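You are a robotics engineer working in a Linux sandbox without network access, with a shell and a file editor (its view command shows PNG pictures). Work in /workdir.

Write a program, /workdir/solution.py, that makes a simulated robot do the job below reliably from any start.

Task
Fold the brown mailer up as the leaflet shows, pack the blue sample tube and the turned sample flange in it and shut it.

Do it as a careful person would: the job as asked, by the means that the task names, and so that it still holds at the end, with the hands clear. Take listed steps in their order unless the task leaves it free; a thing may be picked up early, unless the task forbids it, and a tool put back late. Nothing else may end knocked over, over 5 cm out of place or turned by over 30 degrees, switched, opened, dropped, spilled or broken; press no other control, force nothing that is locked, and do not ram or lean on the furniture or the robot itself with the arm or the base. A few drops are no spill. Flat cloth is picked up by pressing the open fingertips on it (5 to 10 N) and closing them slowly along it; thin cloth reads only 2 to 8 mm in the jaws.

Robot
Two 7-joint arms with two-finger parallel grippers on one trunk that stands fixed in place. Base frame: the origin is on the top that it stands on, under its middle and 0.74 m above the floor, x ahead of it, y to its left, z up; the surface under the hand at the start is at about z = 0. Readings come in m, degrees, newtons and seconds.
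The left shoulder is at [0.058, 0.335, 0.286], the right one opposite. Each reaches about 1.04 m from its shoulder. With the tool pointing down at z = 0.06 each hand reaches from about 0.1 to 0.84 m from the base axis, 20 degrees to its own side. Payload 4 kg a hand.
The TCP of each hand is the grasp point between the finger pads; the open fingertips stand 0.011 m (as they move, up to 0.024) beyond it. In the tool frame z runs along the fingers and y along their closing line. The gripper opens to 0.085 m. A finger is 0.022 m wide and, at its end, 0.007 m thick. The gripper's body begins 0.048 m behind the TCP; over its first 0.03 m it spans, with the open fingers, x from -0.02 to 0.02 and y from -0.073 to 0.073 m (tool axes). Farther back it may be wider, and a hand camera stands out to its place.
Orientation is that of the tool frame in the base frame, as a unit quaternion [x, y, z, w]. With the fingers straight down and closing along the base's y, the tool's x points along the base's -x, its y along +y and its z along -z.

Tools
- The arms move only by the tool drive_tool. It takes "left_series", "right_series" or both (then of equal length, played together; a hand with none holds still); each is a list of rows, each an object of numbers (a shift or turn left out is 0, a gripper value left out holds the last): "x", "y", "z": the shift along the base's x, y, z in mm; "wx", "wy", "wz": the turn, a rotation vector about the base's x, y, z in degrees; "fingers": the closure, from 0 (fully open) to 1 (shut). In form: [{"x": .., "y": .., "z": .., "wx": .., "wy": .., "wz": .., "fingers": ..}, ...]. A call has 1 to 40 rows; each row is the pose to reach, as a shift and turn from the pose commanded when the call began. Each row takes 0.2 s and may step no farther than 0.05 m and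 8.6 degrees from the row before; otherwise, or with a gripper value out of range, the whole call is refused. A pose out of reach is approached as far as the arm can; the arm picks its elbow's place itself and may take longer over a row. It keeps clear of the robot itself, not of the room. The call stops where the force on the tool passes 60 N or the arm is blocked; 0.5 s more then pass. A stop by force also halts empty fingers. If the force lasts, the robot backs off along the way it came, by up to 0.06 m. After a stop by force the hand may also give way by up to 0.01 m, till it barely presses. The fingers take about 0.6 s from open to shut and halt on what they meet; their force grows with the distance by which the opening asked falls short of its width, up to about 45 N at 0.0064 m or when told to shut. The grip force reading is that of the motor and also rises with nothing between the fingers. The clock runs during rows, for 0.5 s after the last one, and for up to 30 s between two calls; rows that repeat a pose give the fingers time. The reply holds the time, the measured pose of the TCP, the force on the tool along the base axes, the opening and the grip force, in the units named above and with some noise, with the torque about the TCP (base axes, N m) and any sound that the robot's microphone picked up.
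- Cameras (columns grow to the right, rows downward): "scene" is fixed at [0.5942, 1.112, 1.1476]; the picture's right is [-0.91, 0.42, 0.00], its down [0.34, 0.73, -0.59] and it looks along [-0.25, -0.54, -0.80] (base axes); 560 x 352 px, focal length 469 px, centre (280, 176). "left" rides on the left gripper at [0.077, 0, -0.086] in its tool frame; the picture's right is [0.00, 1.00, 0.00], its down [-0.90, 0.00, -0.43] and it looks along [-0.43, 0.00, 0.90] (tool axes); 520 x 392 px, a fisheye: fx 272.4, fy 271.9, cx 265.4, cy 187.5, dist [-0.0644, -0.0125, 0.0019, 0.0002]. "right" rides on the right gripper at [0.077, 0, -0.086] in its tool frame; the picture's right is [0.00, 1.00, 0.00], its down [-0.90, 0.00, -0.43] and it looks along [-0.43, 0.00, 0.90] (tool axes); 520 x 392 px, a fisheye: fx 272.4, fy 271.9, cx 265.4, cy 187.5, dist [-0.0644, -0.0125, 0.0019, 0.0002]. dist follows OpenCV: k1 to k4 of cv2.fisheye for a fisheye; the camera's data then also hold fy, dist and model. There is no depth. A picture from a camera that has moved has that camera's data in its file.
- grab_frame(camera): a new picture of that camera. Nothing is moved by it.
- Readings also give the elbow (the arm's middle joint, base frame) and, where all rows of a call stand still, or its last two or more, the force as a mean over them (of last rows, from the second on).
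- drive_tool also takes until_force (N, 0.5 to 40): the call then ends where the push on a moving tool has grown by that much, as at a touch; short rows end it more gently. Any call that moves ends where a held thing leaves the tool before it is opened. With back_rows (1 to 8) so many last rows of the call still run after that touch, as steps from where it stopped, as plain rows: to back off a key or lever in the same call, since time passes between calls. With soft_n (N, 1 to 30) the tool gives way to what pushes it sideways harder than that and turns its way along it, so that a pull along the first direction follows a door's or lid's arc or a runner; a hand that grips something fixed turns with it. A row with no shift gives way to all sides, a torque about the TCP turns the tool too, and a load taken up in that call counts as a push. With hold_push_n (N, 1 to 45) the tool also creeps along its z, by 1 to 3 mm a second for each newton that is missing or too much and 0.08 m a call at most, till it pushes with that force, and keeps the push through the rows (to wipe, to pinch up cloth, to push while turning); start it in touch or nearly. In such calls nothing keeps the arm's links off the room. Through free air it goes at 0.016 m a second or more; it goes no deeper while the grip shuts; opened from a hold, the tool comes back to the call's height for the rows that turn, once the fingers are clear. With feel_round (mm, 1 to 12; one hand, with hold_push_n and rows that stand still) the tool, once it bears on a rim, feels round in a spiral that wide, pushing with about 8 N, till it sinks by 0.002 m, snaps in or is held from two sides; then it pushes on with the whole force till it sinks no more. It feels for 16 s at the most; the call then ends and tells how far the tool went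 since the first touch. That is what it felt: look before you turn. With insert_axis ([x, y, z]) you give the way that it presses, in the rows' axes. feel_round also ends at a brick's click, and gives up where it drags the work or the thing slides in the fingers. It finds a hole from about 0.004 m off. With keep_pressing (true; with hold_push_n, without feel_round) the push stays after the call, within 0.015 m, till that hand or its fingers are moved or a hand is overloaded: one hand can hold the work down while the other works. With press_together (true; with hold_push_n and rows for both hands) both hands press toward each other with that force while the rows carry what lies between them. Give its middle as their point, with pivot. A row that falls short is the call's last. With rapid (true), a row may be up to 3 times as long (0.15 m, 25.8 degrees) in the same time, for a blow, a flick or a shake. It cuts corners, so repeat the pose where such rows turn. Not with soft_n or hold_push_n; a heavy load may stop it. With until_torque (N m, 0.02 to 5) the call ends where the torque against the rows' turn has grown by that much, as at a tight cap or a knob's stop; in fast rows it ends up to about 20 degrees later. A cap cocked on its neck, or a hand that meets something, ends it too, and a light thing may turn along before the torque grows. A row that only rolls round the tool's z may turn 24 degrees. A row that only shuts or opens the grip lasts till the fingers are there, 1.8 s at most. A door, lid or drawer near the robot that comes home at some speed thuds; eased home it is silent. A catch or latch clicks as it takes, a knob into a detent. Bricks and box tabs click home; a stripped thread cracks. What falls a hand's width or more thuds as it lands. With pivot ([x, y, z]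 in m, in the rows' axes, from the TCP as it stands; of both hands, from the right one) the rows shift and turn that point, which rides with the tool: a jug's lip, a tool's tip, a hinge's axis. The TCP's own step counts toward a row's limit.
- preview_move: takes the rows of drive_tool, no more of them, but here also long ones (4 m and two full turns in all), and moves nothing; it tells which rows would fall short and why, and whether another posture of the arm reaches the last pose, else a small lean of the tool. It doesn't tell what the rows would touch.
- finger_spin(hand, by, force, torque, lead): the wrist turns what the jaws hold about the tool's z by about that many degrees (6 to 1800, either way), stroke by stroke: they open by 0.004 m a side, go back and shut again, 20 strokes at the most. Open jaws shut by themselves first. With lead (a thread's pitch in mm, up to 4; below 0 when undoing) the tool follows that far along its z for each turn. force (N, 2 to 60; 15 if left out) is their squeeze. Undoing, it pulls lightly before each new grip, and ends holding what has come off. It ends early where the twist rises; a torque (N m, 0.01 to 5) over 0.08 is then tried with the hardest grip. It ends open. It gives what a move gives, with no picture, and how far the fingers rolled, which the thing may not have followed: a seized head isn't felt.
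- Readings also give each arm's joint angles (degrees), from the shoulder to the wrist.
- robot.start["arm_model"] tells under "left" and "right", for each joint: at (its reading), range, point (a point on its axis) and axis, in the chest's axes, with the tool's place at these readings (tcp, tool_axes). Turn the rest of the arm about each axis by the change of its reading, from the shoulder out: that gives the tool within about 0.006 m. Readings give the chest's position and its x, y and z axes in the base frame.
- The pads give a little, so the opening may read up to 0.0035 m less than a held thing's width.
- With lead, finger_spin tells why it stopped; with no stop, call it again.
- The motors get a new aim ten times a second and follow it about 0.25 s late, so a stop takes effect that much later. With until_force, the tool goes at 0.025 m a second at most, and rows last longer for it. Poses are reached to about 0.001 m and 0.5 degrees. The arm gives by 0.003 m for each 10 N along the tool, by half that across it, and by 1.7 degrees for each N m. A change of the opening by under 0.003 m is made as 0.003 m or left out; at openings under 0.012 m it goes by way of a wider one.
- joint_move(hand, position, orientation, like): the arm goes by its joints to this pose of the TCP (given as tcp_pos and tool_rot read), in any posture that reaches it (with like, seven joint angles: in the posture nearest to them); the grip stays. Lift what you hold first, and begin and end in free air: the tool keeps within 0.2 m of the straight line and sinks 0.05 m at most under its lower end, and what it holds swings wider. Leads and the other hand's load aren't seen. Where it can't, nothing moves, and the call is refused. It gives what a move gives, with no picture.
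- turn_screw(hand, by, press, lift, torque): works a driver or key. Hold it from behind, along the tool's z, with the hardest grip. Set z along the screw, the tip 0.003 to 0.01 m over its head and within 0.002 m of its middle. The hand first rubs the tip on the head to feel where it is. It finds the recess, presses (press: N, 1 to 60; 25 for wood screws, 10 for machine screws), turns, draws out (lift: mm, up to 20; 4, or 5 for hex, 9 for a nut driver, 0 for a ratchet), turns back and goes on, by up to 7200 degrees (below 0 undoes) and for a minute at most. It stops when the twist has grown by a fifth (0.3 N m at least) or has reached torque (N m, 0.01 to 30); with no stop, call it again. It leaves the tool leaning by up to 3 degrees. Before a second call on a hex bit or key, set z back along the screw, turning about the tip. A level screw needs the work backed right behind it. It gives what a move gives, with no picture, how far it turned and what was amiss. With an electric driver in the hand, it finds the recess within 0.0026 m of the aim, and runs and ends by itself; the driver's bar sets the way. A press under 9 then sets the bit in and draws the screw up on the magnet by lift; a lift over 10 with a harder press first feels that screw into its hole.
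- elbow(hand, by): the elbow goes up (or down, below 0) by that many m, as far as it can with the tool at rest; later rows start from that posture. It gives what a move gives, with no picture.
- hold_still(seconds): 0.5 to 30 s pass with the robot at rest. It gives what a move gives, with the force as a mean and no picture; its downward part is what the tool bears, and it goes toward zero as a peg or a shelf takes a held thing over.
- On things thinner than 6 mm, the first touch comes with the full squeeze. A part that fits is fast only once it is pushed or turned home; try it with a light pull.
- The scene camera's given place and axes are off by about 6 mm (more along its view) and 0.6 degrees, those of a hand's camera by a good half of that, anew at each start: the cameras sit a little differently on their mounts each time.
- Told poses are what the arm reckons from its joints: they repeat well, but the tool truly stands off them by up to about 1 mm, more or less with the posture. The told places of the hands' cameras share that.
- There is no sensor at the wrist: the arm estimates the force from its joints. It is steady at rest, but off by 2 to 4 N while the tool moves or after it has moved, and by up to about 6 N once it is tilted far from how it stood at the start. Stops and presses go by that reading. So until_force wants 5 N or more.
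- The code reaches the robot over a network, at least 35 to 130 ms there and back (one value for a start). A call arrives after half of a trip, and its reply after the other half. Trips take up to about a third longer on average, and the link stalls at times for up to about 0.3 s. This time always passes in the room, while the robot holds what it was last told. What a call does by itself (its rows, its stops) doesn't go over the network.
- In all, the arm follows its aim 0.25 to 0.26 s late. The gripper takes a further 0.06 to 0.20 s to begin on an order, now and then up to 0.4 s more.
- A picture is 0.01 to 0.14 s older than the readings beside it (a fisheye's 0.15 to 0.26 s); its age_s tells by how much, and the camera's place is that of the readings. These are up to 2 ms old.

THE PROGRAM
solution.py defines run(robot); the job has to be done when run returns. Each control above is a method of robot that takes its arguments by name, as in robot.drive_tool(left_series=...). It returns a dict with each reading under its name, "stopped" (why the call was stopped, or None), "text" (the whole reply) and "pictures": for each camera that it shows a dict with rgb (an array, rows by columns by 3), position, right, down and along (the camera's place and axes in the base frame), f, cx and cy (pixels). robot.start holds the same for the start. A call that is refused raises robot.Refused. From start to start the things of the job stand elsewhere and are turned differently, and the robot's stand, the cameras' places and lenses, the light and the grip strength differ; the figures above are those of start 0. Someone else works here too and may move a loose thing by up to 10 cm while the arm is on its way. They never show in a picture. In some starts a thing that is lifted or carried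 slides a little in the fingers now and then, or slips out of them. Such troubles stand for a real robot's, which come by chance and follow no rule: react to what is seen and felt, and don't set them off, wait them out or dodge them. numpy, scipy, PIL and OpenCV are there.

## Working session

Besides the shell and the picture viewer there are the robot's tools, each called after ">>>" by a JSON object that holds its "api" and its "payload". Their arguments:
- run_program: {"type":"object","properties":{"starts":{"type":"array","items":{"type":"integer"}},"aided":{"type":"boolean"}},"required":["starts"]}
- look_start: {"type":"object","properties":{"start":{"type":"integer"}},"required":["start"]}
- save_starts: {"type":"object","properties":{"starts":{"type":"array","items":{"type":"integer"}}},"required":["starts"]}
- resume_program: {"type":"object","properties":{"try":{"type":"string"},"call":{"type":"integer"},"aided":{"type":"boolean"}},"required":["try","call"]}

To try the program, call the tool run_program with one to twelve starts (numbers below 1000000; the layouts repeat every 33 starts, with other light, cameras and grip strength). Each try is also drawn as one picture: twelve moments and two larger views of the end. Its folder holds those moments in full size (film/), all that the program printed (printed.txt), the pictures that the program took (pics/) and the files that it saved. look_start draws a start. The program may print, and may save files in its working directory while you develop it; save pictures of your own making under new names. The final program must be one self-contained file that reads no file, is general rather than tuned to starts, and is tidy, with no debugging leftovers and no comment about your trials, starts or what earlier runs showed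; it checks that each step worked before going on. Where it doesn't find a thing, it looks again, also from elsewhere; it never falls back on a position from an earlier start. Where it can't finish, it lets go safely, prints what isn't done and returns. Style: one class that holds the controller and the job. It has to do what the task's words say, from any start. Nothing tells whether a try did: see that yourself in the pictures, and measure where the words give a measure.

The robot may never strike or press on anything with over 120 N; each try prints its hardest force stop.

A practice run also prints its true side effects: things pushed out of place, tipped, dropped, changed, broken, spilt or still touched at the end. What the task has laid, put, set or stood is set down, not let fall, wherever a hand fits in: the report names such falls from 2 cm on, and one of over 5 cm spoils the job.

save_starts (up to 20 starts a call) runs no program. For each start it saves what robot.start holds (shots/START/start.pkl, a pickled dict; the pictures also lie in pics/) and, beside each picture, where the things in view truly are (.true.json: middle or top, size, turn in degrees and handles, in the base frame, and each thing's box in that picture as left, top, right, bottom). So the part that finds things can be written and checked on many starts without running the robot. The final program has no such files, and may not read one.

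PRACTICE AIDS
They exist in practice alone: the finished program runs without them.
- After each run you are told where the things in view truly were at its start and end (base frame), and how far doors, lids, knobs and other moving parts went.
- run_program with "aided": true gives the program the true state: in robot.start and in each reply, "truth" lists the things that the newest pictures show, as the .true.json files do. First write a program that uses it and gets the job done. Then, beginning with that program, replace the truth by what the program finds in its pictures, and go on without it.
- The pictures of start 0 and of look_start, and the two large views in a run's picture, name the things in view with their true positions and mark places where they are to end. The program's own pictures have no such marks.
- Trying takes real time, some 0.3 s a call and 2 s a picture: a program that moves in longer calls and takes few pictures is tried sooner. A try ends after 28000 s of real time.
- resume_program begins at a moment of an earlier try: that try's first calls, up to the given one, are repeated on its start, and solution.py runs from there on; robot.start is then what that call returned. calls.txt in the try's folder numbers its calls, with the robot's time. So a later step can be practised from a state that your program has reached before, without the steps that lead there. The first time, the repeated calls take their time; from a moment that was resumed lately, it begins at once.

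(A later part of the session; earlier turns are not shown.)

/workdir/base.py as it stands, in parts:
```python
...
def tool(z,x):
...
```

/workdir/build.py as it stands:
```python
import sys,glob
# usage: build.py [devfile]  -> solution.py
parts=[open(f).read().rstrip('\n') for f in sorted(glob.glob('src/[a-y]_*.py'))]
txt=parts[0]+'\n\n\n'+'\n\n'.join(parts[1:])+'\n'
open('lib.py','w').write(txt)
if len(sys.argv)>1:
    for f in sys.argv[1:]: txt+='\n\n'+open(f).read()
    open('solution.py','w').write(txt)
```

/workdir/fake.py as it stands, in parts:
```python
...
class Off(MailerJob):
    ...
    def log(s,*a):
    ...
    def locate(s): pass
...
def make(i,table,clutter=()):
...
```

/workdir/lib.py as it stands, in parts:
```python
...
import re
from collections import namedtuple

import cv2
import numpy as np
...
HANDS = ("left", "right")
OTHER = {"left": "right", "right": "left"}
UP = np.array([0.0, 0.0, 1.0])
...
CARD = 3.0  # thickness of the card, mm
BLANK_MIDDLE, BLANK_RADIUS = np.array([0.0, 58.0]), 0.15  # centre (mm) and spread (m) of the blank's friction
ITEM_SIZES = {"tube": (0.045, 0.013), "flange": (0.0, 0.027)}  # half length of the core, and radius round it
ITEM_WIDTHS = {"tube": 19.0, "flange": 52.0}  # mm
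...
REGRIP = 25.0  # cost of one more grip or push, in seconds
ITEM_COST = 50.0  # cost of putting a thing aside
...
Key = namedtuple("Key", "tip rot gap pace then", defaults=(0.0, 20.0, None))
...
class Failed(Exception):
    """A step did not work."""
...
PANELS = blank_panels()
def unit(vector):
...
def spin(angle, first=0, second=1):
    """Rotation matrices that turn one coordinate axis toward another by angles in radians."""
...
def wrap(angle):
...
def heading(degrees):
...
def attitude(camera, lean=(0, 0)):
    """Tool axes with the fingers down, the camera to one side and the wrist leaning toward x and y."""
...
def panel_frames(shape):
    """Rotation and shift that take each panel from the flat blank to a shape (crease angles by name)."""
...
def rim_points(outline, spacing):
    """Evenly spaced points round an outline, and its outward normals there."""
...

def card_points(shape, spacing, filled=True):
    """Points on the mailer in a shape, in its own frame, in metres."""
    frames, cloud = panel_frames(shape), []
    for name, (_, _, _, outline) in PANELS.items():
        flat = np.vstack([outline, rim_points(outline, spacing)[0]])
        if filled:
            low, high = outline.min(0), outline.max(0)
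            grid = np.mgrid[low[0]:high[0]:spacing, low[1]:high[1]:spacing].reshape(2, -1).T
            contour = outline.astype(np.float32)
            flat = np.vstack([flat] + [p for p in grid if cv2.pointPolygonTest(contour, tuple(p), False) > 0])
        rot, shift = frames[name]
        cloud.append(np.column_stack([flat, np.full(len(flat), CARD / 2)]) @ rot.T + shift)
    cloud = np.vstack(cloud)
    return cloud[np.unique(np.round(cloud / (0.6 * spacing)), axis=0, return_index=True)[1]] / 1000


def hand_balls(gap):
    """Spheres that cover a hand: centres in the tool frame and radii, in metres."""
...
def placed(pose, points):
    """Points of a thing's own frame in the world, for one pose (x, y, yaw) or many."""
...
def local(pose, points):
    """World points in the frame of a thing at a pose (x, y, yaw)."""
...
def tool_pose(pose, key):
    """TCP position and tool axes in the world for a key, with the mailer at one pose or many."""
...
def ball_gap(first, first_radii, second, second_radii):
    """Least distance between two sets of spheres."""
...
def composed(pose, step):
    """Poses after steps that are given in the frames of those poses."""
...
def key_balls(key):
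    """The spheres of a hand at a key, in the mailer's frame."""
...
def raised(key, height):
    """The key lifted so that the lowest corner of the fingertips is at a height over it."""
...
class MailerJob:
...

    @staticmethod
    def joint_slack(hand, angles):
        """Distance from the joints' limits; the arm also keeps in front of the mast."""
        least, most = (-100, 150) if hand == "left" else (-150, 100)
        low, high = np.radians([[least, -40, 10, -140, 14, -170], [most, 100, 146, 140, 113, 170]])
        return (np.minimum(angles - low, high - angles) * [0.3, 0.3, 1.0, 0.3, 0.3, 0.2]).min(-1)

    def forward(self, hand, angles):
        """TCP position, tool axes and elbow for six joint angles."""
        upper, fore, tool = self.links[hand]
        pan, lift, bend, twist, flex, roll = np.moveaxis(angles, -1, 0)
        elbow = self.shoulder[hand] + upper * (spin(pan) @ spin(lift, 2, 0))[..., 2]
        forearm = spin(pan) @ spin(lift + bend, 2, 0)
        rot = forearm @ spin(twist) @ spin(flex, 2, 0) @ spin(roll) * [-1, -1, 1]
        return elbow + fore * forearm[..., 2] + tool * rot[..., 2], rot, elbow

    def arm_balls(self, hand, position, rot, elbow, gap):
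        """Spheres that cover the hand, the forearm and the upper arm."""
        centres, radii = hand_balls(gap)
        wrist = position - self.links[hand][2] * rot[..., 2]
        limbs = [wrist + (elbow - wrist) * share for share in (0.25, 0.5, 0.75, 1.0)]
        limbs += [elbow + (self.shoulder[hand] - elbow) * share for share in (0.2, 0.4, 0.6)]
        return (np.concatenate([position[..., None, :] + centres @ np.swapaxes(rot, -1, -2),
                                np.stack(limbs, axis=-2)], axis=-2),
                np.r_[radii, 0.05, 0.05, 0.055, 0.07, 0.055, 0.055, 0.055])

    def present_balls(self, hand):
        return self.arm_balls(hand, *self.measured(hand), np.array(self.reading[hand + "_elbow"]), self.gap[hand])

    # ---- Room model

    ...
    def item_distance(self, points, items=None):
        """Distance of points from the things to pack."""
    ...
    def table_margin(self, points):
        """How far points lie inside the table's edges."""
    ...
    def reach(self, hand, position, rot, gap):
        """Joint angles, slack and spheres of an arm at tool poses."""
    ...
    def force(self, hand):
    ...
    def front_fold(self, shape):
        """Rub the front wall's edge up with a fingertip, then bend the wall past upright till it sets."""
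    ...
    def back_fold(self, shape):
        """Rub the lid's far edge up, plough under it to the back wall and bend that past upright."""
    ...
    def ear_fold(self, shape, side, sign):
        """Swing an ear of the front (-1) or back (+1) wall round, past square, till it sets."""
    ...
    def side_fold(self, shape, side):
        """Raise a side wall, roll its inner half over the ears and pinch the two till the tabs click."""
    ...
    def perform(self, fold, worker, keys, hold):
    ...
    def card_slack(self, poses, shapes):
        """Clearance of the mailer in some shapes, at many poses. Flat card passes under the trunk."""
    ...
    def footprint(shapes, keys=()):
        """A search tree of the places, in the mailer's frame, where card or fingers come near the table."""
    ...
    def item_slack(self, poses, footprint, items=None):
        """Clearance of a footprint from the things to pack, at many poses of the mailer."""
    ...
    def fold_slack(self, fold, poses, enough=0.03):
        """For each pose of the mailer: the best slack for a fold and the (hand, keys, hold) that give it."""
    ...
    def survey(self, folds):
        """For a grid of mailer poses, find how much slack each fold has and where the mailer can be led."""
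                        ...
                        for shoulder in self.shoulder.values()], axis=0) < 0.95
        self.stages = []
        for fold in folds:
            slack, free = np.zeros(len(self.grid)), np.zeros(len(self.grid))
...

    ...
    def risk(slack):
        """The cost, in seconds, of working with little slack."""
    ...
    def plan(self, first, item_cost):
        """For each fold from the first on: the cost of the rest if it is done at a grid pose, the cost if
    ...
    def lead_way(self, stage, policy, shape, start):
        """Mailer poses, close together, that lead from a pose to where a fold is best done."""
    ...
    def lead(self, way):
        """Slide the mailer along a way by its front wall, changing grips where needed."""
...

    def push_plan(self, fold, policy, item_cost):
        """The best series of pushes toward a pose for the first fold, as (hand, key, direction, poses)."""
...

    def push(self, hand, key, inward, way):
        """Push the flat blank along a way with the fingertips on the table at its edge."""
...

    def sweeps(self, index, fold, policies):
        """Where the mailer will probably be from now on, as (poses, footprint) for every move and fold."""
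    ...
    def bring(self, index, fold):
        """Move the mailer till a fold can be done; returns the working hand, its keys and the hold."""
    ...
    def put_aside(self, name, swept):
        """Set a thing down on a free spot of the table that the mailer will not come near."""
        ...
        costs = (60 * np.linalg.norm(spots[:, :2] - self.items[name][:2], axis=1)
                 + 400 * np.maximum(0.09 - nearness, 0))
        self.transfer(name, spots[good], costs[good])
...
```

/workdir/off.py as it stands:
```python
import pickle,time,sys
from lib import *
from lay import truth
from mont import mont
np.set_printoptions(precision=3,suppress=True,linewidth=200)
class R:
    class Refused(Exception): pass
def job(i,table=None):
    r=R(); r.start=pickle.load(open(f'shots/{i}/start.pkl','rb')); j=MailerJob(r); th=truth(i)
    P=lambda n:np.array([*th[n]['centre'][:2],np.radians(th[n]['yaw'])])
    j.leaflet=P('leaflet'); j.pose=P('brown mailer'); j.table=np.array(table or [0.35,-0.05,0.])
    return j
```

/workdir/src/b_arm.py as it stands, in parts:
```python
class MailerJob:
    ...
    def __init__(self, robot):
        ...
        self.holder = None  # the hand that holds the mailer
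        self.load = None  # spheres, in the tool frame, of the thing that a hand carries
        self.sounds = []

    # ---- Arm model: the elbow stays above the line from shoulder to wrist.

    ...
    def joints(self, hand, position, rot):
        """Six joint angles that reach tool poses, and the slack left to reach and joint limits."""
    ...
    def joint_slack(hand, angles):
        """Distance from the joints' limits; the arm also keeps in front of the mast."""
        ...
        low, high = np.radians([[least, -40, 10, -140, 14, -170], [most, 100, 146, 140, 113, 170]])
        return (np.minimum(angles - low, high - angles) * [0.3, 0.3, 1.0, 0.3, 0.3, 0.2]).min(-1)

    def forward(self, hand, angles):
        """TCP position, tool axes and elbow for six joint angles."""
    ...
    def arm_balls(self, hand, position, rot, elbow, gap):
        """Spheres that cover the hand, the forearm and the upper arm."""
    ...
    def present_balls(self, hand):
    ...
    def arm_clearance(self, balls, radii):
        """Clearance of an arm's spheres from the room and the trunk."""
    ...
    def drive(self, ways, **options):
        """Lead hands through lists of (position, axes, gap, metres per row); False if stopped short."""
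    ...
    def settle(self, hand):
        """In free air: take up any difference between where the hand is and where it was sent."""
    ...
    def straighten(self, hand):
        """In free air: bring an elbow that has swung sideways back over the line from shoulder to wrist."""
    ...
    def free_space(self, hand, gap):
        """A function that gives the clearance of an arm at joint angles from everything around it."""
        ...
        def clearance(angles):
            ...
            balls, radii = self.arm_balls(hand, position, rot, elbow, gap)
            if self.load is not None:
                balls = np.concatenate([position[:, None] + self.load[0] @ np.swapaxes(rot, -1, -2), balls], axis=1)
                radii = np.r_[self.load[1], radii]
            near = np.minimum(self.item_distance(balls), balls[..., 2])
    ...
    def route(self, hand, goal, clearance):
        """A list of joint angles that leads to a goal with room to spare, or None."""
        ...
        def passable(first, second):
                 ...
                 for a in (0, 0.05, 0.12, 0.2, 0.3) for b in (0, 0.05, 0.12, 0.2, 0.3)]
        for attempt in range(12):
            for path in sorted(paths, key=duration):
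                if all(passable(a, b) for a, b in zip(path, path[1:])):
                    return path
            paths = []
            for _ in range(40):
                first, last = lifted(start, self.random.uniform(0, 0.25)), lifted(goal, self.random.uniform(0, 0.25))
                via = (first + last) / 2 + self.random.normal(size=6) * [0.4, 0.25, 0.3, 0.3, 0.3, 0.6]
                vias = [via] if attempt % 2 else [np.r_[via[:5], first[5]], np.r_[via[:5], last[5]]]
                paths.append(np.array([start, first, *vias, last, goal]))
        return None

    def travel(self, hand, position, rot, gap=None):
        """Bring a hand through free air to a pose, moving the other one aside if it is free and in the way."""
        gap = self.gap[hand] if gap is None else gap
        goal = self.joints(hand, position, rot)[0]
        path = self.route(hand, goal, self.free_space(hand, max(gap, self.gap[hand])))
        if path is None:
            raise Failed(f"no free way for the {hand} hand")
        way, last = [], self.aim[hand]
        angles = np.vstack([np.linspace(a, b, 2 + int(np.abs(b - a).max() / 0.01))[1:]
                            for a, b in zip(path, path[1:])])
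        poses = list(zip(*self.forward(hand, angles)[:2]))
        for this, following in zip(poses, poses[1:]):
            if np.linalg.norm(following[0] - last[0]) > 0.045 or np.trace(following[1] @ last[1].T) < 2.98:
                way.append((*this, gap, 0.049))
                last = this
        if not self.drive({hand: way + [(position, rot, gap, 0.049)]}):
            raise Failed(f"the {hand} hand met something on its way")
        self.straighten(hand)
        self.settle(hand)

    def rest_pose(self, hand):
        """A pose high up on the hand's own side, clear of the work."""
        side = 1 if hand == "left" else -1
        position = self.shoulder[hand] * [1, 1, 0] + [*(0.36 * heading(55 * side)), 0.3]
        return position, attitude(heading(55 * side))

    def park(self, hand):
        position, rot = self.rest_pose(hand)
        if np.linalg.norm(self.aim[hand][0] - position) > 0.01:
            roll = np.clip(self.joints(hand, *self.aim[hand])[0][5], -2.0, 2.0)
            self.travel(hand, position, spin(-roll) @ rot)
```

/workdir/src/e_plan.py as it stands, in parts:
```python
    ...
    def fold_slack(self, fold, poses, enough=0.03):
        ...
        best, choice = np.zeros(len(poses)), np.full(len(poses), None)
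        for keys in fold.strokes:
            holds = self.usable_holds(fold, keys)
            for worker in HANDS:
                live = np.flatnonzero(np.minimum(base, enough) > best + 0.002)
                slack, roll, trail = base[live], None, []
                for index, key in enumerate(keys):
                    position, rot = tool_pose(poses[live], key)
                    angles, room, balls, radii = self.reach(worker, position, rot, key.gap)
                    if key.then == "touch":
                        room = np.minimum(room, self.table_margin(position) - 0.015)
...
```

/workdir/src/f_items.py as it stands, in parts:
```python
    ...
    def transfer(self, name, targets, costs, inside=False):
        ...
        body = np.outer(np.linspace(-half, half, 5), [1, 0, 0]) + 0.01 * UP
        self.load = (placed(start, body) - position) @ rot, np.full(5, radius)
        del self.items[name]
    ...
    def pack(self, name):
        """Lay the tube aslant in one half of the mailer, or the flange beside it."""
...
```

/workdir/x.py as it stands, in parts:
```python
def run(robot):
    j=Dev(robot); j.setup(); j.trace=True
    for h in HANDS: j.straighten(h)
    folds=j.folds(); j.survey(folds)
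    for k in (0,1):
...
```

```bash
cd /workdir; cat > t3.py <<'EOF'
from fake import *
import os
j=make(20,[0.35,-0.05,0],[(0.52,0.5,0.04)])
folds=[j.front_fold({})]
j.items['flange']=np.array([0.11,0.16,0]); j.pose=np.array([0.184,-0.1,-3.944]); f=folds[0]
w,keys,hold=j.fold_slack(f,j.pose[None])[1][0]; j.perform(f,w,keys,hold)
for h in HANDS: print(h,j.aim[h][0],np.degrees(j.joints(h,*j.aim[h])[0]))
h='left'; p,R=j.rest_pose(h); roll = np.clip(j.joints(h, *j.aim[h])[0][5], -2.0, 2.0); g=j.joints(h,p,spin(-roll)@R); print(np.degrees(g[0]),g[1])
cl=j.free_space(h,70); s=j.joints(h,*j.aim[h])[0]
print(cl(np.linspace(s,g[0],20)))
for up in (0.05,0.1,0.2): print(cl(j.joints(h,j.aim[h][0]+up*UP,j.aim[h][1])[0][None]))
A=np.linspace(s,g[0],20); pos,rot,el=j.forward(h,A); b,r=j.arm_balls(h,pos,rot,el,70); print(j.arm_clearance(b,r),ball_gap(b,r,*j.present_balls('right')),j.joint_slack(h,A),sep='\n')
EOF
python t3.py
```

```text
left [ 0.159 -0.124  0.099] [-77.751  35.027  99.699   0.     45.274  88.223]
right [ 0.288 -0.041  0.111] [ 50.349  33.281 103.08    1.915  58.567   5.111]
[55.     8.135 99.016  0.    72.849 88.223] 0.21023008256685144
[-0.002 -0.031 -0.061 -0.083 -0.087 -0.073 -0.067 -0.013  0.041  0.063  0.109  0.14   0.138  0.121  0.123  0.143  0.174  0.213  0.237  0.23 ]
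[-0.03]
[-0.054]
[-0.107]
[0.048 0.078 0.107 0.134 0.144 0.112 0.085 0.063 0.049 0.068 0.114 0.145 0.143 0.126 0.128 0.148 0.179 0.218 0.242 0.236]
[ 0.013 -0.016 -0.046 -0.068 -0.072 -0.058 -0.052  0.002  0.056  0.104  0.149  0.194  0.237  0.279  0.302  0.308  0.313  0.317  0.32   0.322]
[0.116 0.153 0.179 0.187 0.194 0.202 0.209 0.217 0.225 0.232 0.24  0.247 0.255 0.256 0.248 0.241 0.233 0.225 0.218 0.21 ]
```

```bash
cd /workdir; python - <<'EOF'
s=open('src/b_arm.py').read()
a=s.index("        for attempt in range(12):"); b=s.index("        way, last = [], self.aim[hand]")
s=s[:a]+'''        for path in sorted(paths, key=duration):
            if all(passable(a, b) for a, b in zip(path, path[1:])):
                return path
        trees = [([start], [0]), ([goal], [0])]
        for attempt in range(900):
            aim = start + (goal - start) * self.random.uniform() + self.random.normal(size=6) * [.7, .4, .4, .5, .5, .7]
            tips = {}
            for side in (attempt % 2, 1 - attempt % 2):
                nodes, parents = trees[side]
                distance = np.abs((np.array(nodes) - aim) * weight).sum(-1)
                parent = distance.argmin()
                if not tips:
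                    aim = nodes[parent] + (aim - nodes[parent]) * min(1, 0.15 / distance[parent])
                if not passable(nodes[parent], aim):
                    break
                nodes.append(aim)
                parents.append(parent)
                tips[side] = [len(nodes) - 1]
                while tips[side][-1]:
                    tips[side].append(parents[tips[side][-1]])
            if len(tips) == 2:
                nodes = [trees[0][0][i] for i in tips[0][::-1]] + [trees[1][0][i] for i in tips[1][1:]]
                path = [0]
                while path[-1] < len(nodes) - 1:
                    path.append(next(i for i in range(len(nodes) - 1, path[-1], -1)
                                     if i == path[-1] + 1 or passable(nodes[path[-1]], nodes[i])))
                return np.array(nodes)[path]
        return None

    def travel(self, hand, position, rot, gap=None, insist=True):
        """Bring a hand through free air to a pose, moving the other one aside if it is free and in the way."""
        gap = self.gap[hand] if gap is None else gap
        goal = self.joints(hand, position, rot)[0]
        path = self.route(hand, goal, self.free_space(hand, max(gap, self.gap[hand])))
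        if path is None and insist and self.holder is None:
            self.park(OTHER[hand], insist=False)
            path = self.route(hand, goal, self.free_space(hand, max(gap, self.gap[hand])))
        if path is None:
            raise Failed(f"no free way for the {hand} hand")
'''+s[b:]
s=s.replace("def park(self, hand):","def park(self, hand, insist=True):").replace("spin(-roll) @ rot)","spin(-roll) @ rot, insist=insist)")
s=s.replace("if self.load is not None:\n                balls","if self.load is not None and self.load[0] == hand:\n                balls").replace("self.load[0] @ np.swapaxes(rot","self.load[1] @ np.swapaxes(rot").replace("np.r_[self.load[1], radii]","np.r_[self.load[2], radii]")
s=s.replace("# spheres, in the tool frame, of the thing that a hand carries","# the hand that carries a thing, and the thing's spheres in its tool frame")
open('src/b_arm.py','w').write(s)
s=open('src/f_items.py').read()
s=s.replace("self.load = (placed(start, body)","self.load = hand, (placed(start, body)")
open('src/f_items.py','w').write(s)
EOF
python build.py dev.py x.py; cat > t3.py <<'EOF'
from fake import *
j=make(20,[0.35,-0.05,0],[(0.52,0.5,0.04)])
folds=[j.front_fold({})]; folds.append(j.back_fold(folds[-1].shapes[-1]))
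for g in (-1,1):
    for s in (1,-1): folds.append(j.ear_fold(folds[-1].shapes[-1],s,g))
for s in (1,-1): folds.append(j.side_fold(folds[-1].shapes[-1],s))
j.survey(folds)
for k,f in enumerate(folds):
    t=time.time(); w,keys,hold=j.bring(k,f); j.log(f.name,w,keys[0].rot[:,0],j.fold_slack(f,j.pose[None])[0],round(time.time()-t,1)); j.perform(f,w,keys,hold)
j.pack('tube'); j.pack('flange'); print(j.robot.t,j.robot.warn)
EOF
time python t3.py
```

```text
t14 set flange left [-0.643 -0.    -0.766] [0.11 0.16 5.76]
t24 push left [-154.  190.    0.] [ 0.187 -0.086 -3.602]
t41 push right [-204.  -65.    0.] [ 0.184 -0.118 -3.955]
t60 front wall right [ 0. -1.  0.] [0.018] 59.1
t87 lead [ 0.35  -0.32  -3.491]
t118 back wall right [0. 1. 0.] [0.03] 3.8
t159 lead [ 0.35  -0.32  -4.538]
t187 front ear+ left [ 0.99   0.    -0.139] [0.03] 1.4
t213 front ear- right [-0.99   0.    -0.139] [0.025] 0.6
t236 back ear+ left [ 0.97   0.084 -0.229] [0.022] 0.6
t271 back ear- right [-0.97   0.084 -0.229] [0.027] 0.5
t295 side wall+ left [ 0. -1.  0.] [0.017] 0.6
t331 side wall- right [ 0. -1.  0.] [0.017] 0.6
t379 set tube right [-0.208 -0.    -0.978] [ 0.355 -0.348 -5.149]
t398 set flange right [-0.208 -0.    -0.978] [ 0.325 -0.302 -1.396]
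406.89999999999986 []
real	1m34.270s
user	1m32.757s
sys	0m0.860s
```

>>> {"api": "run_program", "payload": {"starts": [20], "aided": true}}

```text
start 20: the program crashed; ended at 389 s after 71 calls; force stops 0; side effects: none; picture: runs/017_start20/film.png
truly, at the start (base frame, m): brown mailer middle [0.242, -0.069, 0.002], turned -166.0 degrees; blue sample tube middle [0.227, 0.211, 0.01], turned -104.0 degrees; brown mailer inside top [0.243, -0.073, 0.003], turned -166.0 degrees; turned sample flange middle [0.01, -0.205, 0.009], turned 124.0 degrees; brown mailer left front ear middle [0.342, 0.048, 0.002], turned to -0.0 degrees (shut 90.0, open 0.0); leaflet middle [0.579, -0.062, 0.133], turned -87.0 degrees; brown mailer left inner wall middle [0.439, -0.019, 0.002], turned to 0.0 degrees (shut 90.0, open 0.0); brown mailer left wall top middle [0.406, -0.027, 0.002], turned to 0.0 degrees (shut 90.0, open 0.0); brown mailer left outer wall middle [0.372, -0.036, 0.002], turned to -0.0 degrees (shut 90.0, open 0.0); brown mailer left lid wing middle [0.398, -0.215, 0.002], turned to 0.0 degrees (shut 90.0, open 0.0); brown mailer lid middle [0.286, -0.243, 0.002], turned to -0.0 degrees (shut 90.0, open 0.0); brown mailer tuck flap middle [0.307, -0.326, 0.002], turned to -0.0 degrees (shut 90.0, open 0.0); brown mailer front wall middle [0.219, 0.018, 0.002], turned to 0.0 degrees (shut 90.0, open 0.0); brown mailer left back ear middle [0.386, -0.125, 0.002], turned to 0.0 degrees (shut 90.0, open 0.0); brown mailer back wall middle [0.264, -0.157, 0.002], turned to -0.0 degrees (shut 90.0, open 0.0); brown mailer right lid wing middle [0.174, -0.272, 0.002], turned to 0.0 degrees (shut 90.0, open 0.0)
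truly, at the end (base frame, m): brown mailer middle [0.136, -0.079, 0.002], turned 156.0 degrees; blue sample tube middle [0.29, 0.28, 0.01], turned -180.0 degrees; brown mailer inside top [0.134, -0.083, 0.003], turned 156.0 degrees; turned sample flange middle [0.18, 0.106, 0.009], turned 48.0 degrees; brown mailer right front ear middle [0.057, 0.054, 0.002], turned to 0.0 degrees (shut 90.0, open 0.0); brown mailer front wall middle [0.173, 0.003, 0.002], turned to 0.0 degrees (shut 90.0, open 0.0); brown mailer right outer wall middle [0.012, -0.024, 0.002], turned to 0.0 degrees (shut 90.0, open 0.0); brown mailer right inner wall middle [-0.051, 0.004, 0.002], turned to 0.0 degrees (shut 90.0, open 0.0); brown mailer left front ear middle [0.287, -0.049, 0.002], turned to 0.0 degrees (shut 90.0, open 0.0); brown mailer right back ear middle [-0.016, -0.109, 0.002], turned to 0.0 degrees (shut 90.0, open 0.0); brown mailer back wall middle [0.099, -0.162, 0.002], turned to -0.0 degrees (shut 90.0, open 0.0); brown mailer left outer wall middle [0.259, -0.134, 0.002], turned to -0.0 degrees (shut 90.0, open 0.0); brown mailer left wall top middle [0.291, -0.148, 0.002], turned to -0.0 degrees (shut 90.0, open 0.0); brown mailer left inner wall middle [0.322, -0.162, 0.002], turned to 0.0 degrees (shut 90.0, open 0.0); brown mailer left back ear middle [0.214, -0.212, 0.002], turned to 0.0 degrees (shut 90.0, open 0.0); brown mailer right lid wing middle [-0.043, -0.196, 0.002], turned to 0.0 degrees (shut 90.0, open 0.0)
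truly, parts that move: brown mailer left front ear turns from 90 (shut) to 0 (open) degrees: -0 at the start, -0 to -0 on the way, 0 at the end; brown mailer left inner wall turns from 90 (shut) to 0 (open) degrees: 0 at the start, 0 to 0 on the way, 0 at the end; brown mailer left wall top turns from 90 (shut) to 0 (open) degrees: 0 at the start, 0 to 0 on the way, -0 at the end; brown mailer left outer wall turns from 90 (shut) to 0 (open) degrees: -0 at the start, -0 to -0 on the way, -0 at the end; brown mailer left lid wing turns from 90 (shut) to 0 (open) degrees: 0 at the start, 0 to 0 on the way, 0 at the end; brown mailer lid turns from 90 (shut) to 0 (open) degrees: -0 at the start, -0 to -0 on the way, 0 at the end; brown mailer tuck flap turns from 90 (shut) to 0 (open) degrees: -0 at the start, -0 to -0 on the way, 0 at the end; brown mailer front wall turns from 90 (shut) to 0 (open) degrees: 0 at the start, 0 to 0 on the way, 0 at the end
3 locate: off [0. 0.] 0.0 [0.242 -0.069 0.002 -166.0 t0] 
3 t8 put_aside ['flange']
13 locate: off [0. 0.] 0.0 [0.242 -0.069 0.002 -166.0 t0] 
13 t58 push ['left', array([ 0.187, -0.086, -3.602])]
19 locate: off [-15.  29.] 8.4 [0.172 -0.057 0.002 162.0 t0] 
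19 t89 push ['left', array([ 0.176, -0.132,  2.223])]
25 locate: off [-32.  11.] 5.6 [0.144 -0.121 0.002 133.0 t0] 
25 t120 push ['left', array([ 0.159, -0.059,  2.876])]
31 locate: off [-7.  5.] -0.8 [0.152 -0.054 0.002 164.0 t0] 
31 t150 push ['right', array([ 0.155, -0.063,  2.787])]
37 locate: off [-4. -1.] 0.3 [0.151 -0.064 0.002 160.0 t0] 
37 t184 push ['right', array([ 0.156, -0.083,  2.641])]
42 locate: off [-10.   1.] 0.7 [0.146 -0.082 0.002 152.0 t0] 
42 t207 push ['left', array([ 0.143, -0.027,  3.129])]
48 locate: off [-6.  3.] -1.3 [0.137 -0.024 0.002 178.0 t0] 
48 t241 push ['right', array([ 0.16 , -0.076,  2.653])]
53 locate: off [-24.  -3.] 4.0 [0.136 -0.079 0.002 156.0 t0] 
53 t274 put_aside ['tube']
62 locate: off [0. 0.] 0.0 [0.136 -0.079 0.002 156.0 t0] 
62 t319 put_aside ['flange']
70 locate: off [0. 0.] 0.0 [0.136 -0.079 0.002 156.0 t0] 
70 t362 put_aside ['flange']
71 locate: off [0. 0.] 0.0 [0.136 -0.079 0.002 156.0 t0] 
Traceback (most recent call last):
  File "solution.py", line 1269, in run
    w,keys,hold=j.bring(k,folds[k]); print(j.ncall,folds[k].name,w,keys[0].tip,hold.tip,hold.rot[:,0],hold.rot[:,2])
                ~~~~~~~^^^^^^^^^^^^
  File "solution.py", line 1064, in bring
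    raise Failed(f"the mailer cannot be brought to where its {fold.name} can be folded")
<run_path>.Failed: the mailer cannot be brought to where its front wall can be folded
```

```bash
cd /workdir; cat > t4.py <<'EOF'
from off import *
import re,ast
data=[]
for run in ('015','017'):
    L=open(f'runs/{run}_start20/log.txt').read().split('\n'); tool={}; box=None; cur={}
    for l in L:
        m=re.match(r'\s+(left|right) (\[.*?\]) (\[.*?\]).* op(\S+)',l)
        if m: cur[m[1]]=(np.array(eval(m[2])),Rotation.from_quat(eval(m[3])).as_matrix(),float(m[4]))
        m=re.match(r'\s+\[(\S+) (\S+) \S+ (\S+) ',l)
        if m:
            b=np.array([float(m[1]),float(m[2]),np.radians(float(m[3]))])
            if box is not None and np.abs(b-box).max()>0.004 and len(cur)==1:
                h=list(cur)[0]; data.append((box,b,tool[h],cur[h]))
            box=b; tool.update(cur); cur={}
def area(o): return abs(np.cross(np.c_[o,0*o[:,0]],np.c_[np.roll(o,-1,0),0*o[:,0]])[:,2].sum())/2
P=[];W=[]
for n,(_,_,_,o) in PANELS.items():
    lo,hi=o.min(0),o.max(0)
    for x in (lo[0],hi[0]):
        for y in (lo[1],hi[1]): P.append((x,y)); W.append(area(o)/4)
P=np.array(P)/1000;W=np.array(W)/np.sum(W); print('centroid',W@P)
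U=card_points({},10)[:,:2]; 
def rate(c,v,P,W):
    r=P-c; f=lambda w:W@np.hypot(v[0]-w*r[:,1],v[1]+w*r[:,0]); return optimize.minimize_scalar(f,bounds=(-20,20),method='bounded').x
for b0,b1,t0,t1 in data:
    p1=local(b1,t1[0])[:2]; R1=spin(b1[2]).T@t1[1]; p0=local(b0,t0[0])[:2]; R0=spin(b0[2]).T@t0[1]
    n=R0[:2,0]*np.sign(-R0[:2,0]@(p0-[0,0.05]) if 0 else (R0[:2,0]@(local(b0,t1[0])[:2]-p0)))
    c=p0+n*0.025
    dw=wrap(b1[2]-b0[2]); tw=np.arctan2((t1[1]@t0[1].T)[1,0],(t1[1]@t0[1].T)[0,0])
    d=local(b0,placed(b1,np.r_[c,0][None])[0])[:2]-c; v=spin(-dw/2)[:2,:2]@d; 
    print('c',(c*1000).round(),'gap',round(t0[2]*1000),'slip',((p1-p0-n*0.014)*1000).round(),'len',round(np.linalg.norm(v)*1000),'turn box %.1f tool %.1f'%(np.degrees(dw),np.degrees(tw)),'corner model %.1f uniform %.1f'%tuple(np.degrees(rate(c,unit(v),*m)*np.linalg.norm(v)) for m in((P,W),(U,np.ones(len(U))))))
EOF
python t4.py
```

```text
centroid [-0.    0.06]
c [ -50. -122.] gap 76 slip [14.  3.] len 122 turn box -6.0 tool -1.5 corner model -5.5 uniform -5.7
c [ -50. -121.] gap 77 slip [12.  3.] len 146 turn box -7.0 tool -1.9 corner model -5.9 uniform -6.1
c [ -50. -122.] gap 77 slip [-29.   1.] len 128 turn box -21.0 tool -22.9 corner model -19.6 uniform -20.5
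c [-204.  -54.] gap 40 slip [-18.   1.] len 91 turn box -15.0 tool -17.0 corner model -14.4 uniform -14.9
c [-204.  -54.] gap 40 slip [-1. -0.] len 25 turn box -4.0 tool -3.8 corner model -4.0 uniform -4.1
c [-203.  -54.] gap 40 slip [-5. -1.] len 24 turn box -4.0 tool -4.4 corner model -3.8 uniform -3.9
c [-204.   55.] gap 41 slip [-2. -1.] len 24 turn box 4.0 tool 4.2 corner model 4.0 uniform 4.1
c [-203.   55.] gap 40 slip [-3. -0.] len 24 turn box 4.0 tool 4.5 corner model 4.0 uniform 4.2
c [-204.  -55.] gap 40 slip [-3.  0.] len 25 turn box -4.0 tool -4.2 corner model -3.9 uniform -4.1
c [-203.   55.] gap 40 slip [-1.  2.] len 28 turn box 5.0 tool 4.3 corner model 4.8 uniform 4.9
c [-144.  191.] gap 22 slip [ 7. 43.] len 189 turn box -32.0 tool -40.4 corner model -30.4 uniform -33.1
c [-204.  -55.] gap 40 slip [-35.   4.] len 175 turn box -29.0 tool -34.9 corner model -27.5 uniform -28.5
c [-204.   54.] gap 40 slip [-9. -1.] len 170 turn box 31.0 tool 31.5 corner model 28.7 uniform 29.6
c [-204.  -55.] gap 41 slip [-4. -1.] len 25 turn box -4.0 tool -4.0 corner model -3.9 uniform -4.0
c [-204.  -54.] gap 41 slip [-10.  -2.] len 47 turn box -8.0 tool -8.6 corner model -7.4 uniform -7.7
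c [-204.   54.] gap 40 slip [-8. -1.] len 146 turn box 26.0 tool 27.0 corner model 24.5 uniform 25.3
c [-205.  -54.] gap 40 slip [-24.   1.] len 136 turn box -22.0 tool -25.8 corner model -21.3 uniform -22.2
```

```bash
cd /workdir
python - <<'EOF'
s=open('src/e_plan.py').read()
a=s.index("    @staticmethod\n    def pushes():"); b=s.index("    def push_plan(")
s=s[:a]+'''    @staticmethod
    def pushes():
        """Ways to push the flat blank square at an edge with two fingertips: keys, direction and the
        steps that result. The blank slides in the way that costs the least friction work."""
        edges = [((x, -121.5), 90, 76, (-20, 0, 20) if x == 0 else (0,)) for x in (-50, 0, 50)]
        edges.append(((0, 293), -90, 76, (-20, 0, 20)))
        for side in (1, -1):
            inward = 90 + 90 * side
            edges += [((side * 238, 0), inward, 52, (-15, 15)), ((side * 143, 190), inward, 22, (0,)),
                      ((side * 152, -84), inward, 20, (0,)), ((side * 204, -54.5), 90 + 2.3 * side, 40, (0,)),
                      ((side * 204, 54.5), -90 - 2.3 * side, 40, (0,))]
        support, pushes = card_points({}, 15)[:, :2], []
        for point, inward, gap, offsets in edges:
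            normal, along = heading(inward), heading(inward + 90)
            keys = [Key((*(point - 11 * normal), 0), attitude(camera * normal), gap) for camera in (1, -1)]
            for offset in offsets:
                contact = (point + offset * along) / 1000
                swing = (support - contact) @ [[0, 1], [-1, 0]]
                drift, rate = optimize.fmin(
                    lambda twist: np.linalg.norm(normal + twist[0] * along + twist[1] * swing, axis=1).sum(),
                    (0.1, 0.5), disp=False)
                step = 0.02 * np.r_[normal + drift * along - rate * contact @ [[0, 1], [-1, 0]], rate]
                step[:2] = spin(step[2] / 2)[:2, :2] @ step[:2]
                steps = [np.zeros(3)]
                for _ in range(11):
                    steps.append(composed(steps[-1], step))
                pushes.append((keys, normal, np.array(steps)))
        return pushes

'''+s[b:]
a=s.index("    def push_plan("); b=s.index("    def push(self")
s=s[:a]+'''    def possible_pushes(self, starts):
        """Every push that a hand can make from some poses, as (start's index, cost, (hand, key, direction, poses))."""
        found = {}
        for number, (keys, inward, steps) in enumerate(self.push_ways):
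            ways = composed(starts[:, None], steps)
            card = self.card_slack(ways.reshape(-1, 3), [{}]).reshape(len(starts), -1)
            items = self.item_slack(ways.reshape(-1, 3), self.stages[0].covered).reshape(len(starts), -1)
            for key, hand in ((key, hand) for key in keys for hand in HANDS):
                position, rot = tool_pose(ways, key)
                angles, slack, balls, radii = self.reach(hand, position, rot, key.gap)
                slack = np.minimum(slack, self.table_margin(position) - 0.05)
                slack[:, 0] -= 0.012
                good = ((slack > 0.003) & (card >= np.minimum(card[:, :1] - 0.001, 0.025))
                        & (np.abs(angles[..., 5] - angles[:, :1, 5]) < 2.5))
                toll = ((items < np.minimum(items[:, :1] - 0.001, 0.025))
                        | ((self.item_distance(balls) - radii).min(-1) < 0.025))
                cost = REGRIP + np.arange(len(steps)) + ITEM_COST * np.maximum.accumulate(toll, axis=1)
                cost += 300 * np.maximum(0.025 - np.minimum.accumulate(slack, axis=1), 0)
                for row, step in np.argwhere(np.cumprod(good, axis=1)[:, 1:]) + [0, 1]:
                    if cost[row, step] < found.get((number, row, step), (0, np.inf))[1]:
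                        found[number, row, step] = (row, cost[row, step], (hand, key, inward, ways[row, :step + 1]))
        return list(found.values())

    def push_plan(self, fold, policy):
        """The best series of pushes toward a pose for the first fold that leaves room for error."""
        beam, best = [(0.0, self.pose, [])], (np.inf, [])
        for _ in range(6):
            moves = self.possible_pushes(np.array([pose for _, pose, _ in beam]))
            if not moves:
                break
            costs = np.array([beam[row][0] + cost for row, cost, _ in moves])
            series = [beam[row][2] + [push] for row, _, push in moves]
            ends = np.array([push[3][-1] for _, _, push in moves])
            around = self.cell(ends[:, None] + np.r_[np.zeros((1, 3)), np.eye(3), -np.eye(3)] * [0.02, 0.02, 0.11])
            moved = policy.moved[around[:, 0]]
            done = costs + np.minimum(policy.here[around], moved[:, None] + 120).mean(1)
            tried = np.argsort(done)[:40]
            done = done[tried] + self.risk(self.fold_slack(fold, ends[tried])[0]) / 2
            if done.min() < best[0]:
                best = (done.min(), series[tried[done.argmin()]])
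            promise = costs + 0.5 * (moved + np.minimum(policy.here[around], moved[:, None] + 120).mean(1))
            order = np.argsort(costs + moved)
            order = order[np.sort(np.unique(self.cell(ends[order]) // 2, return_index=True)[1])]
            beam = [(costs[i], ends[i], series[i]) for i in order[:40] if costs[i] + moved[i] + 10 < best[0]]
            if not beam:
                break
        return best[1]

'''.replace("            promise = costs + 0.5 * (moved + np.minimum(policy.here[around], moved[:, None] + 120).mean(1))\n","")+s[b:]
s=s.replace("        self.stages = []\n","        self.stages, self.push_ways = [], self.pushes()\n")
a=s.index("    def sweeps(")
s=s[:a]+'''    def sweeps(self, index, policies, pose):
        """Where the mailer will probably be if a fold is done at a pose, as (poses, footprint) for all that follows."""
        swept = [(pose[None], self.stages[index].busy)]
        for stage, policy in zip(self.stages[index + 1:], policies[1:]):
            cells = [self.cell(pose)]
            if policy.moved[cells[0]] < policy.here[cells[0]]:
                while policy.onward[cells[-1]] < len(self.grid):
                    cells.append(policy.onward[cells[-1]])
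                swept.append((self.grid[cells], stage.covered))
                pose = self.grid[cells[-1]]
            swept.append((pose[None], stage.busy))
        return swept

    def ready(self, fold, stage, policies, patience):
        """The (hand, keys, hold) for a fold if the mailer is best left where it is for it."""
        (slack,), (choice,) = self.fold_slack(fold, self.pose[None])
        cell = self.cell(self.pose)
        rest = min(policies[1].here[cell], policies[1].moved[cell], 1e4) if policies[1:] else 0.0
        if self.item_slack(self.pose[None], stage.busy)[0] < 0.008:
            rest += ITEM_COST
        return choice if self.risk(slack) + rest < policies[0].moved[cell] + patience else None

    def bring(self, index, fold):
        """Move the mailer till a fold can be done; returns the working hand, its keys and the hold."""
        stage, flat, pushes = self.stages[index], not fold.shapes[0], []
        for attempt in range(16):
            self.locate()
            policies = self.plan(index, ITEM_COST)
            choice = self.ready(fold, stage, policies, 20 * attempt + 30 * flat)
            if choice:
                swept = [(self.pose[None], stage.busy)]
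            elif flat:
                pushes = self.push_plan(fold, policies[0])
                if not pushes:
                    break
                swept = [(way, self.footprint([{}], [key])) for _, key, _, way in pushes]
            else:
                swept = [(self.lead_way(stage, policies[0], fold.shapes[0], self.pose), stage.covered)]
            blocking = [name for name in self.items if self.blocks(name, *swept[0])]
            if blocking:
                self.put_aside(blocking[0], swept + self.sweeps(index, policies, swept[-1][0][-1]))
            elif choice:
                return choice
            elif flat:
                self.push(*pushes[0])
            else:
                self.lead(swept[0][0])
        raise Failed(f"the mailer cannot be brought to where its {fold.name} can be folded")

    def blocks(self, name, poses, footprint):
        """Whether a thing to pack lies in the way of a footprint that goes through some poses."""
        slack = self.item_slack(poses, footprint, {name: self.items[name]})
        return slack.min() < 0.008 and (len(slack) == 1 or slack.min() < slack[0] - 0.001)
'''
open('src/e_plan.py','w').write(s)
s=open('src/a_head.py').read()
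s=s.replace('''BLANK_MIDDLE, BLANK_RADIUS = np.array([0.0, 58.0]), 0.15  # centre (mm) and spread (m) of the blank's friction
''','')
# cache the card clouds
s=s.replace('''def card_points(shape, spacing, filled=True):
    """Points on the mailer in a shape, in its own frame, in metres."""
    frames, cloud = panel_frames(shape), []
    for name, (_, _, _, outline) in PANELS.items():
        flat = np.vstack([outline, rim_points(outline, spacing)[0]])
        if filled:
            low, high = outline.min(0), outline.max(0)
            grid = np.mgrid[low[0]:high[0]:spacing, low[1]:high[1]:spacing].reshape(2, -1).T
            contour = outline.astype(np.float32)
            flat = np.vstack([flat] + [p for p in grid if cv2.pointPolygonTest(contour, tuple(p), False) > 0])
        rot, shift = frames[name]
        cloud.append(np.column_stack([flat, np.full(len(flat), CARD / 2)]) @ rot.T + shift)
    cloud = np.vstack(cloud)
''','''@cache
def panel_points(name, spacing, filled):
    """Points on the rim of a panel of the flat blank and, if filled, all over it."""
    outline = PANELS[name][3]
    flat = np.vstack([outline, rim_points(outline, spacing)[0]])
    if filled:
        low, high = outline.min(0), outline.max(0)
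        grid = np.mgrid[low[0]:high[0]:spacing, low[1]:high[1]:spacing].reshape(2, -1).T
        contour = outline.astype(np.float32)
        flat = np.vstack([flat] + [p for p in grid if cv2.pointPolygonTest(contour, tuple(p), False) > 0])
    return np.column_stack([flat, np.full(len(flat), CARD / 2)])


def card_points(shape, spacing, filled=True):
    """Points on the mailer in a shape, in its own frame, in metres."""
    frames = panel_frames(shape)
    cloud = np.vstack([panel_points(name, spacing, filled) @ frames[name][0].T + frames[name][1] for name in PANELS])
''').replace("from collections import namedtuple\n","from collections import namedtuple\nfrom functools import cache\n")
open('src/a_head.py','w').write(s)
s=open('src/f_items.py').read()
s=s.replace("400 * np.maximum(0.09 - nearness, 0)","400 * np.maximum(0.15 - nearness, 0)")
open('src/f_items.py','w').write(s)
EOF
python build.py dev.py x.py; python -m cProfile -o prof t3.py; python -c "
import pstats; pstats.Stats('prof').sort_stats('cumtime').print_stats(28)" | tail -32 | cut -c1-130
```

```text
t3 push left [-154.  190.    0.] [ 0.206 -0.071 -3.234]
t30 set flange right [-0.643 -0.    -0.766] [ 0.02 -0.68  0.  ]
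t40 push left [-204.  -65.    0.] [ 0.206 -0.164 -3.872]
t53 front wall right [ 0. -1.  0.] [0.008] 24.9
t80 lead [ 0.35  -0.32  -3.491]
t104 back wall right [0. 1. 0.] [0.03] 2.2
t147 lead [ 0.35  -0.32  -4.538]
t174 front ear+ left [ 0.99   0.    -0.139] [0.03] 1.3
t199 front ear- right [-0.99   0.    -0.139] [0.025] 0.4
t223 back ear+ left [ 0.97   0.084 -0.229] [0.022] 0.4
t257 back ear- right [-0.97   0.084 -0.229] [0.027] 0.3
t281 side wall+ left [ 0. -1.  0.] [0.017] 0.4
t318 side wall- right [ 0. -1.  0.] [0.017] 0.3
t366 set tube right [-0.208 -0.    -0.978] [ 0.355 -0.348 -5.149]
t384 set flange right [-0.208 -0.    -0.978] [ 0.325 -0.302 -1.396]
393.89999999999986 [(34, 'right', 3, 416), (36, 'right', 2, 427), (36, 'right', 6, 481), (37, 'right', 4, 428), (37, 'right', 4, 360), (37, 'right', 6, 347), (37, 'right', 6, 348), (38, 'right', 6, 348), (39, 'right', 6, 348), (39, 'right', 6, 348), (39, 'right', 6, 347), (39, 'right', 6, 347), (58, 'right', 6, 350), (58, 'right', 6, 353), (58, 'right', 6, 356), (58, 'right', 6, 359), (58, 'right', 6, 362), (58, 'right', 6, 365), (58, 'right', 6, 368), (58, 'right', 6, 371), (58, 'right', 6, 374), (58, 'right', 6, 377), (58, 'right', 6, 380), (58, 'right', 6, 383), (58, 'right', 6, 386), (58, 'right', 6, 389), (58, 'right', 6, 392), (58, 'right', 6, 395), (58, 'right', 6, 397), (58, 'right', 6, 399), (58, 'right', 6, 400)]

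   ncalls  tottime  percall  cumtime  percall filename:lineno(function)
    535/1    0.006    0.000   47.999   47.999 {built-in method builtins.exec}
        1    0.001    0.001   47.999   47.999 t3.py:1(<module>)
       45    0.671    0.015   33.101    0.736 /workdir/lib.py:777(fold_slack)
        8    0.003    0.000   28.453    3.557 /workdir/lib.py:1046(bring)
        3    0.024    0.008   19.381    6.460 /workdir/lib.py:988(push_plan)
    17956    0.102    0.000   15.275    0.001 /workdir/lib.py:352(reach)
        1    0.029    0.029   15.190   15.190 /workdir/lib.py:830(survey)
      207    6.247    0.030   14.667    0.071 /workdir/lib.py:731(usable_holds)
    19987    0.242    0.000    7.478    0.000 /workdir/lib.py:347(arm_clearance)
    20459    3.162    0.000    7.368    0.000 /workdir/lib.py:307(room_distance)
      378    0.236    0.001    5.107    0.014 /workdir/lib.py:748(card_slack)
   381113    3.185    0.000    4.362    0.000 /workdir/lib.py:91(spin)
    72440    3.003    0.000    4.298    0.000 /workdir/lib.py:191(ball_gap)
       16    0.184    0.011    4.046    0.253 /workdir/lib.py:965(possible_pushes)
       13    0.000    0.000    3.655    0.281 /workdir/lib.py:1037(ready)
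       28    0.002    0.000    3.646    0.130 /workdir/lib.py:676(approach)
    39/38    0.025    0.001    3.621    0.095 /workdir/lib.py:522(travel)
   100959    3.508    0.000    3.508    0.000 /workdir/lib.py:320(post_distance)
    49650    2.851    0.000    3.327    0.000 /workdir/lib.py:180(local)
    22067    0.950    0.000    3.094    0.000 /workdir/lib.py:283(forward)
    20125    0.395    0.000    2.961    0.000 /workdir/lib.py:325(trunk_distance)
    20055    1.606    0.000    2.933    0.000 /workdir/lib.py:292(arm_balls)
       40    0.035    0.001    2.854    0.071 /workdir/lib.py:469(route)
    20184    1.114    0.000    2.829    0.000 /workdir/lib.py:261(joints)
    65840    0.507    0.000    2.706    0.000 /workdir/lib.py:185(tool_pose)
   817875    2.523    0.000    2.523    0.000 {method 'reduce' of 'numpy.ufunc' objects}
     1991    0.039    0.000    2.464    0.001 /workdir/lib.py:478(passable)
    47572    0.208    0.000    2.397    0.000 /workdir/lib.py:213(key_balls)
```

```bash
cd /workdir; python - <<'EOF'
s=open('src/b_arm.py').read()
s=s.replace('''    @staticmethod
    def joint_slack(hand, angles):
        """Distance from the joints' limits; the arm also keeps in front of the mast."""''','''    def joint_slack(self, hand, angles):
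        """Distance from the joints' limits; the wrist also keeps in front of the mast and off the shoulder's axis."""''')
s=s.replace('''        return (np.minimum(angles - low, high - angles) * [0.3, 0.3, 1.0, 0.3, 0.3, 0.2]).min(-1)''','''        radius = np.sin(np.cumsum(angles[..., 1:3], axis=-1)) @ self.links[hand][:2]
        return np.minimum((np.minimum(angles - low, high - angles) * [0.3, 0.3, 1.0, 0.3, 0.3, 0.2]).min(-1),
                          radius - 0.2)''')
a=s.index("        if not self.drive({hand: way + [(position"); b=s.index("    def rest_pose")
s=s[:a]+'''        way.append((position, rot, gap, 0.049))
        for part in np.array_split(np.arange(len(way)), 1 + len(way) // 22):
            if not self.drive({hand: way[part[0]:part[-1] + 1]}):
                raise Failed(f"the {hand} hand met something on its way")
            self.straighten(hand)
        self.settle(hand)

'''+s[b:]
s=s.replace("        self.sounds = []\n","        self.sounds = []\n        self.hold_lists = {}\n")
open('src/b_arm.py','w').write(s)
s=open('src/e_plan.py').read()
s=s.replace('''    @staticmethod
    def usable_holds(fold, keys):
        """The holds that keep clear of the card and of the working hand, with their clearance."""
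        cloud = np.vstack([card_points(shape, 8) for shape in fold.shapes] + [UP[None]])
        card = cKDTree(cloud[cloud[:, 2] > 0.012])
        worker = np.array([key_balls(key)[0] for key in keys])
        usable = []
        for hold in fold.holds:
            centres, radii = key_balls(raised(hold, 0))
            room = ball_gap(worker, radii, centres, radii).min() - 0.008
            if hold.then is None:
                room = min([room] + [(card.query(centres + height * UP)[0] - radii).min() + 0.008
                                     for height in (0, 0.03, 0.07)])
            if room > 0.01:
                usable.append((hold, room))
        return usable
''','''    def usable_holds(self, fold):
        """For each stroke of a fold: the holds that keep clear of it and of the card, with their clearance."""
        if id(fold) not in self.hold_lists:
            cloud = np.vstack([card_points(shape, 8) for shape in fold.shapes] + [UP[None]])
            card = cKDTree(cloud[cloud[:, 2] > 0.012])
            radii = hand_balls(0)[1]
            holders = np.array([key_balls(raised(hold, 0))[0] for hold in fold.holds])
            room = np.min([(card.query(holders + height * UP)[0] - radii).min(-1) for height in (0, 0.03, 0.07)], 0)
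            room = np.where([hold.then is None for hold in fold.holds], room + 0.008, 1.0)
            lists = []
            for keys in fold.strokes:
                gaps = np.min([ball_gap(key_balls(key)[0], radii, holders, radii) for key in keys], 0) - 0.008
                lists.append([pair for pair in zip(fold.holds, np.minimum(room, gaps)) if pair[1] > 0.01])
            self.hold_lists[id(fold)] = (fold, lists)
        return self.hold_lists[id(fold)][1]
''')
s=s.replace('''        for keys in fold.strokes:
            holds = self.usable_holds(fold, keys)
''','''        for keys, holds in zip(fold.strokes, self.usable_holds(fold)):
''')
s=s.replace('''                for index, key in enumerate(keys):
                    position, rot = tool_pose(poses[live], key)''','''                for index, key in enumerate(keys):
                    if not len(live):
                        break
                    position, rot = tool_pose(poses[live], key)''')
open('src/e_plan.py','w').write(s)
s=open('src/f_items.py').read()
s=s.replace("+ 400 * np.maximum(0.15 - nearness, 0))","+ 400 * np.maximum(0.12 - nearness, 0) + 400 * np.maximum(0.08 - room, 0))")
open('src/f_items.py','w').write(s)
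EOF
python build.py dev.py x.py; time python t3.py
```

```text
t3 push left [-154.  190.    0.] [ 0.206 -0.071 -3.234]
t31 set flange right [-0.643 -0.    -0.766] [ 0.05 -0.65  0.  ]
t40 push left [-204.  -65.    0.] [ 0.206 -0.164 -3.872]
t53 front wall right [ 0. -1.  0.] [0.008] 9.0
t78 lead [ 0.35  -0.32  -3.491]
t105 back wall right [0. 1. 0.] [0.03] 1.7
t150 lead [ 0.35  -0.32  -4.538]
t179 front ear+ left [ 0.99   0.    -0.139] [0.03] 0.9
t205 front ear- right [-0.99   0.    -0.139] [0.025] 0.2
t230 back ear+ left [ 0.97   0.084 -0.229] [0.022] 0.2
t266 back ear- right [-0.97   0.084 -0.229] [0.027] 0.1
t290 side wall+ left [ 0. -1.  0.] [0.017] 0.1
t328 side wall- right [ 0. -1.  0.] [0.017] 0.0
t376 set tube right [-0.208 -0.    -0.978] [ 0.355 -0.348 -5.149]
t395 set flange right [-0.208 -0.    -0.978] [ 0.325 -0.302 -1.396]
403.9999999999997 []
real	0m27.565s
user	0m26.958s
sys	0m0.712s
```

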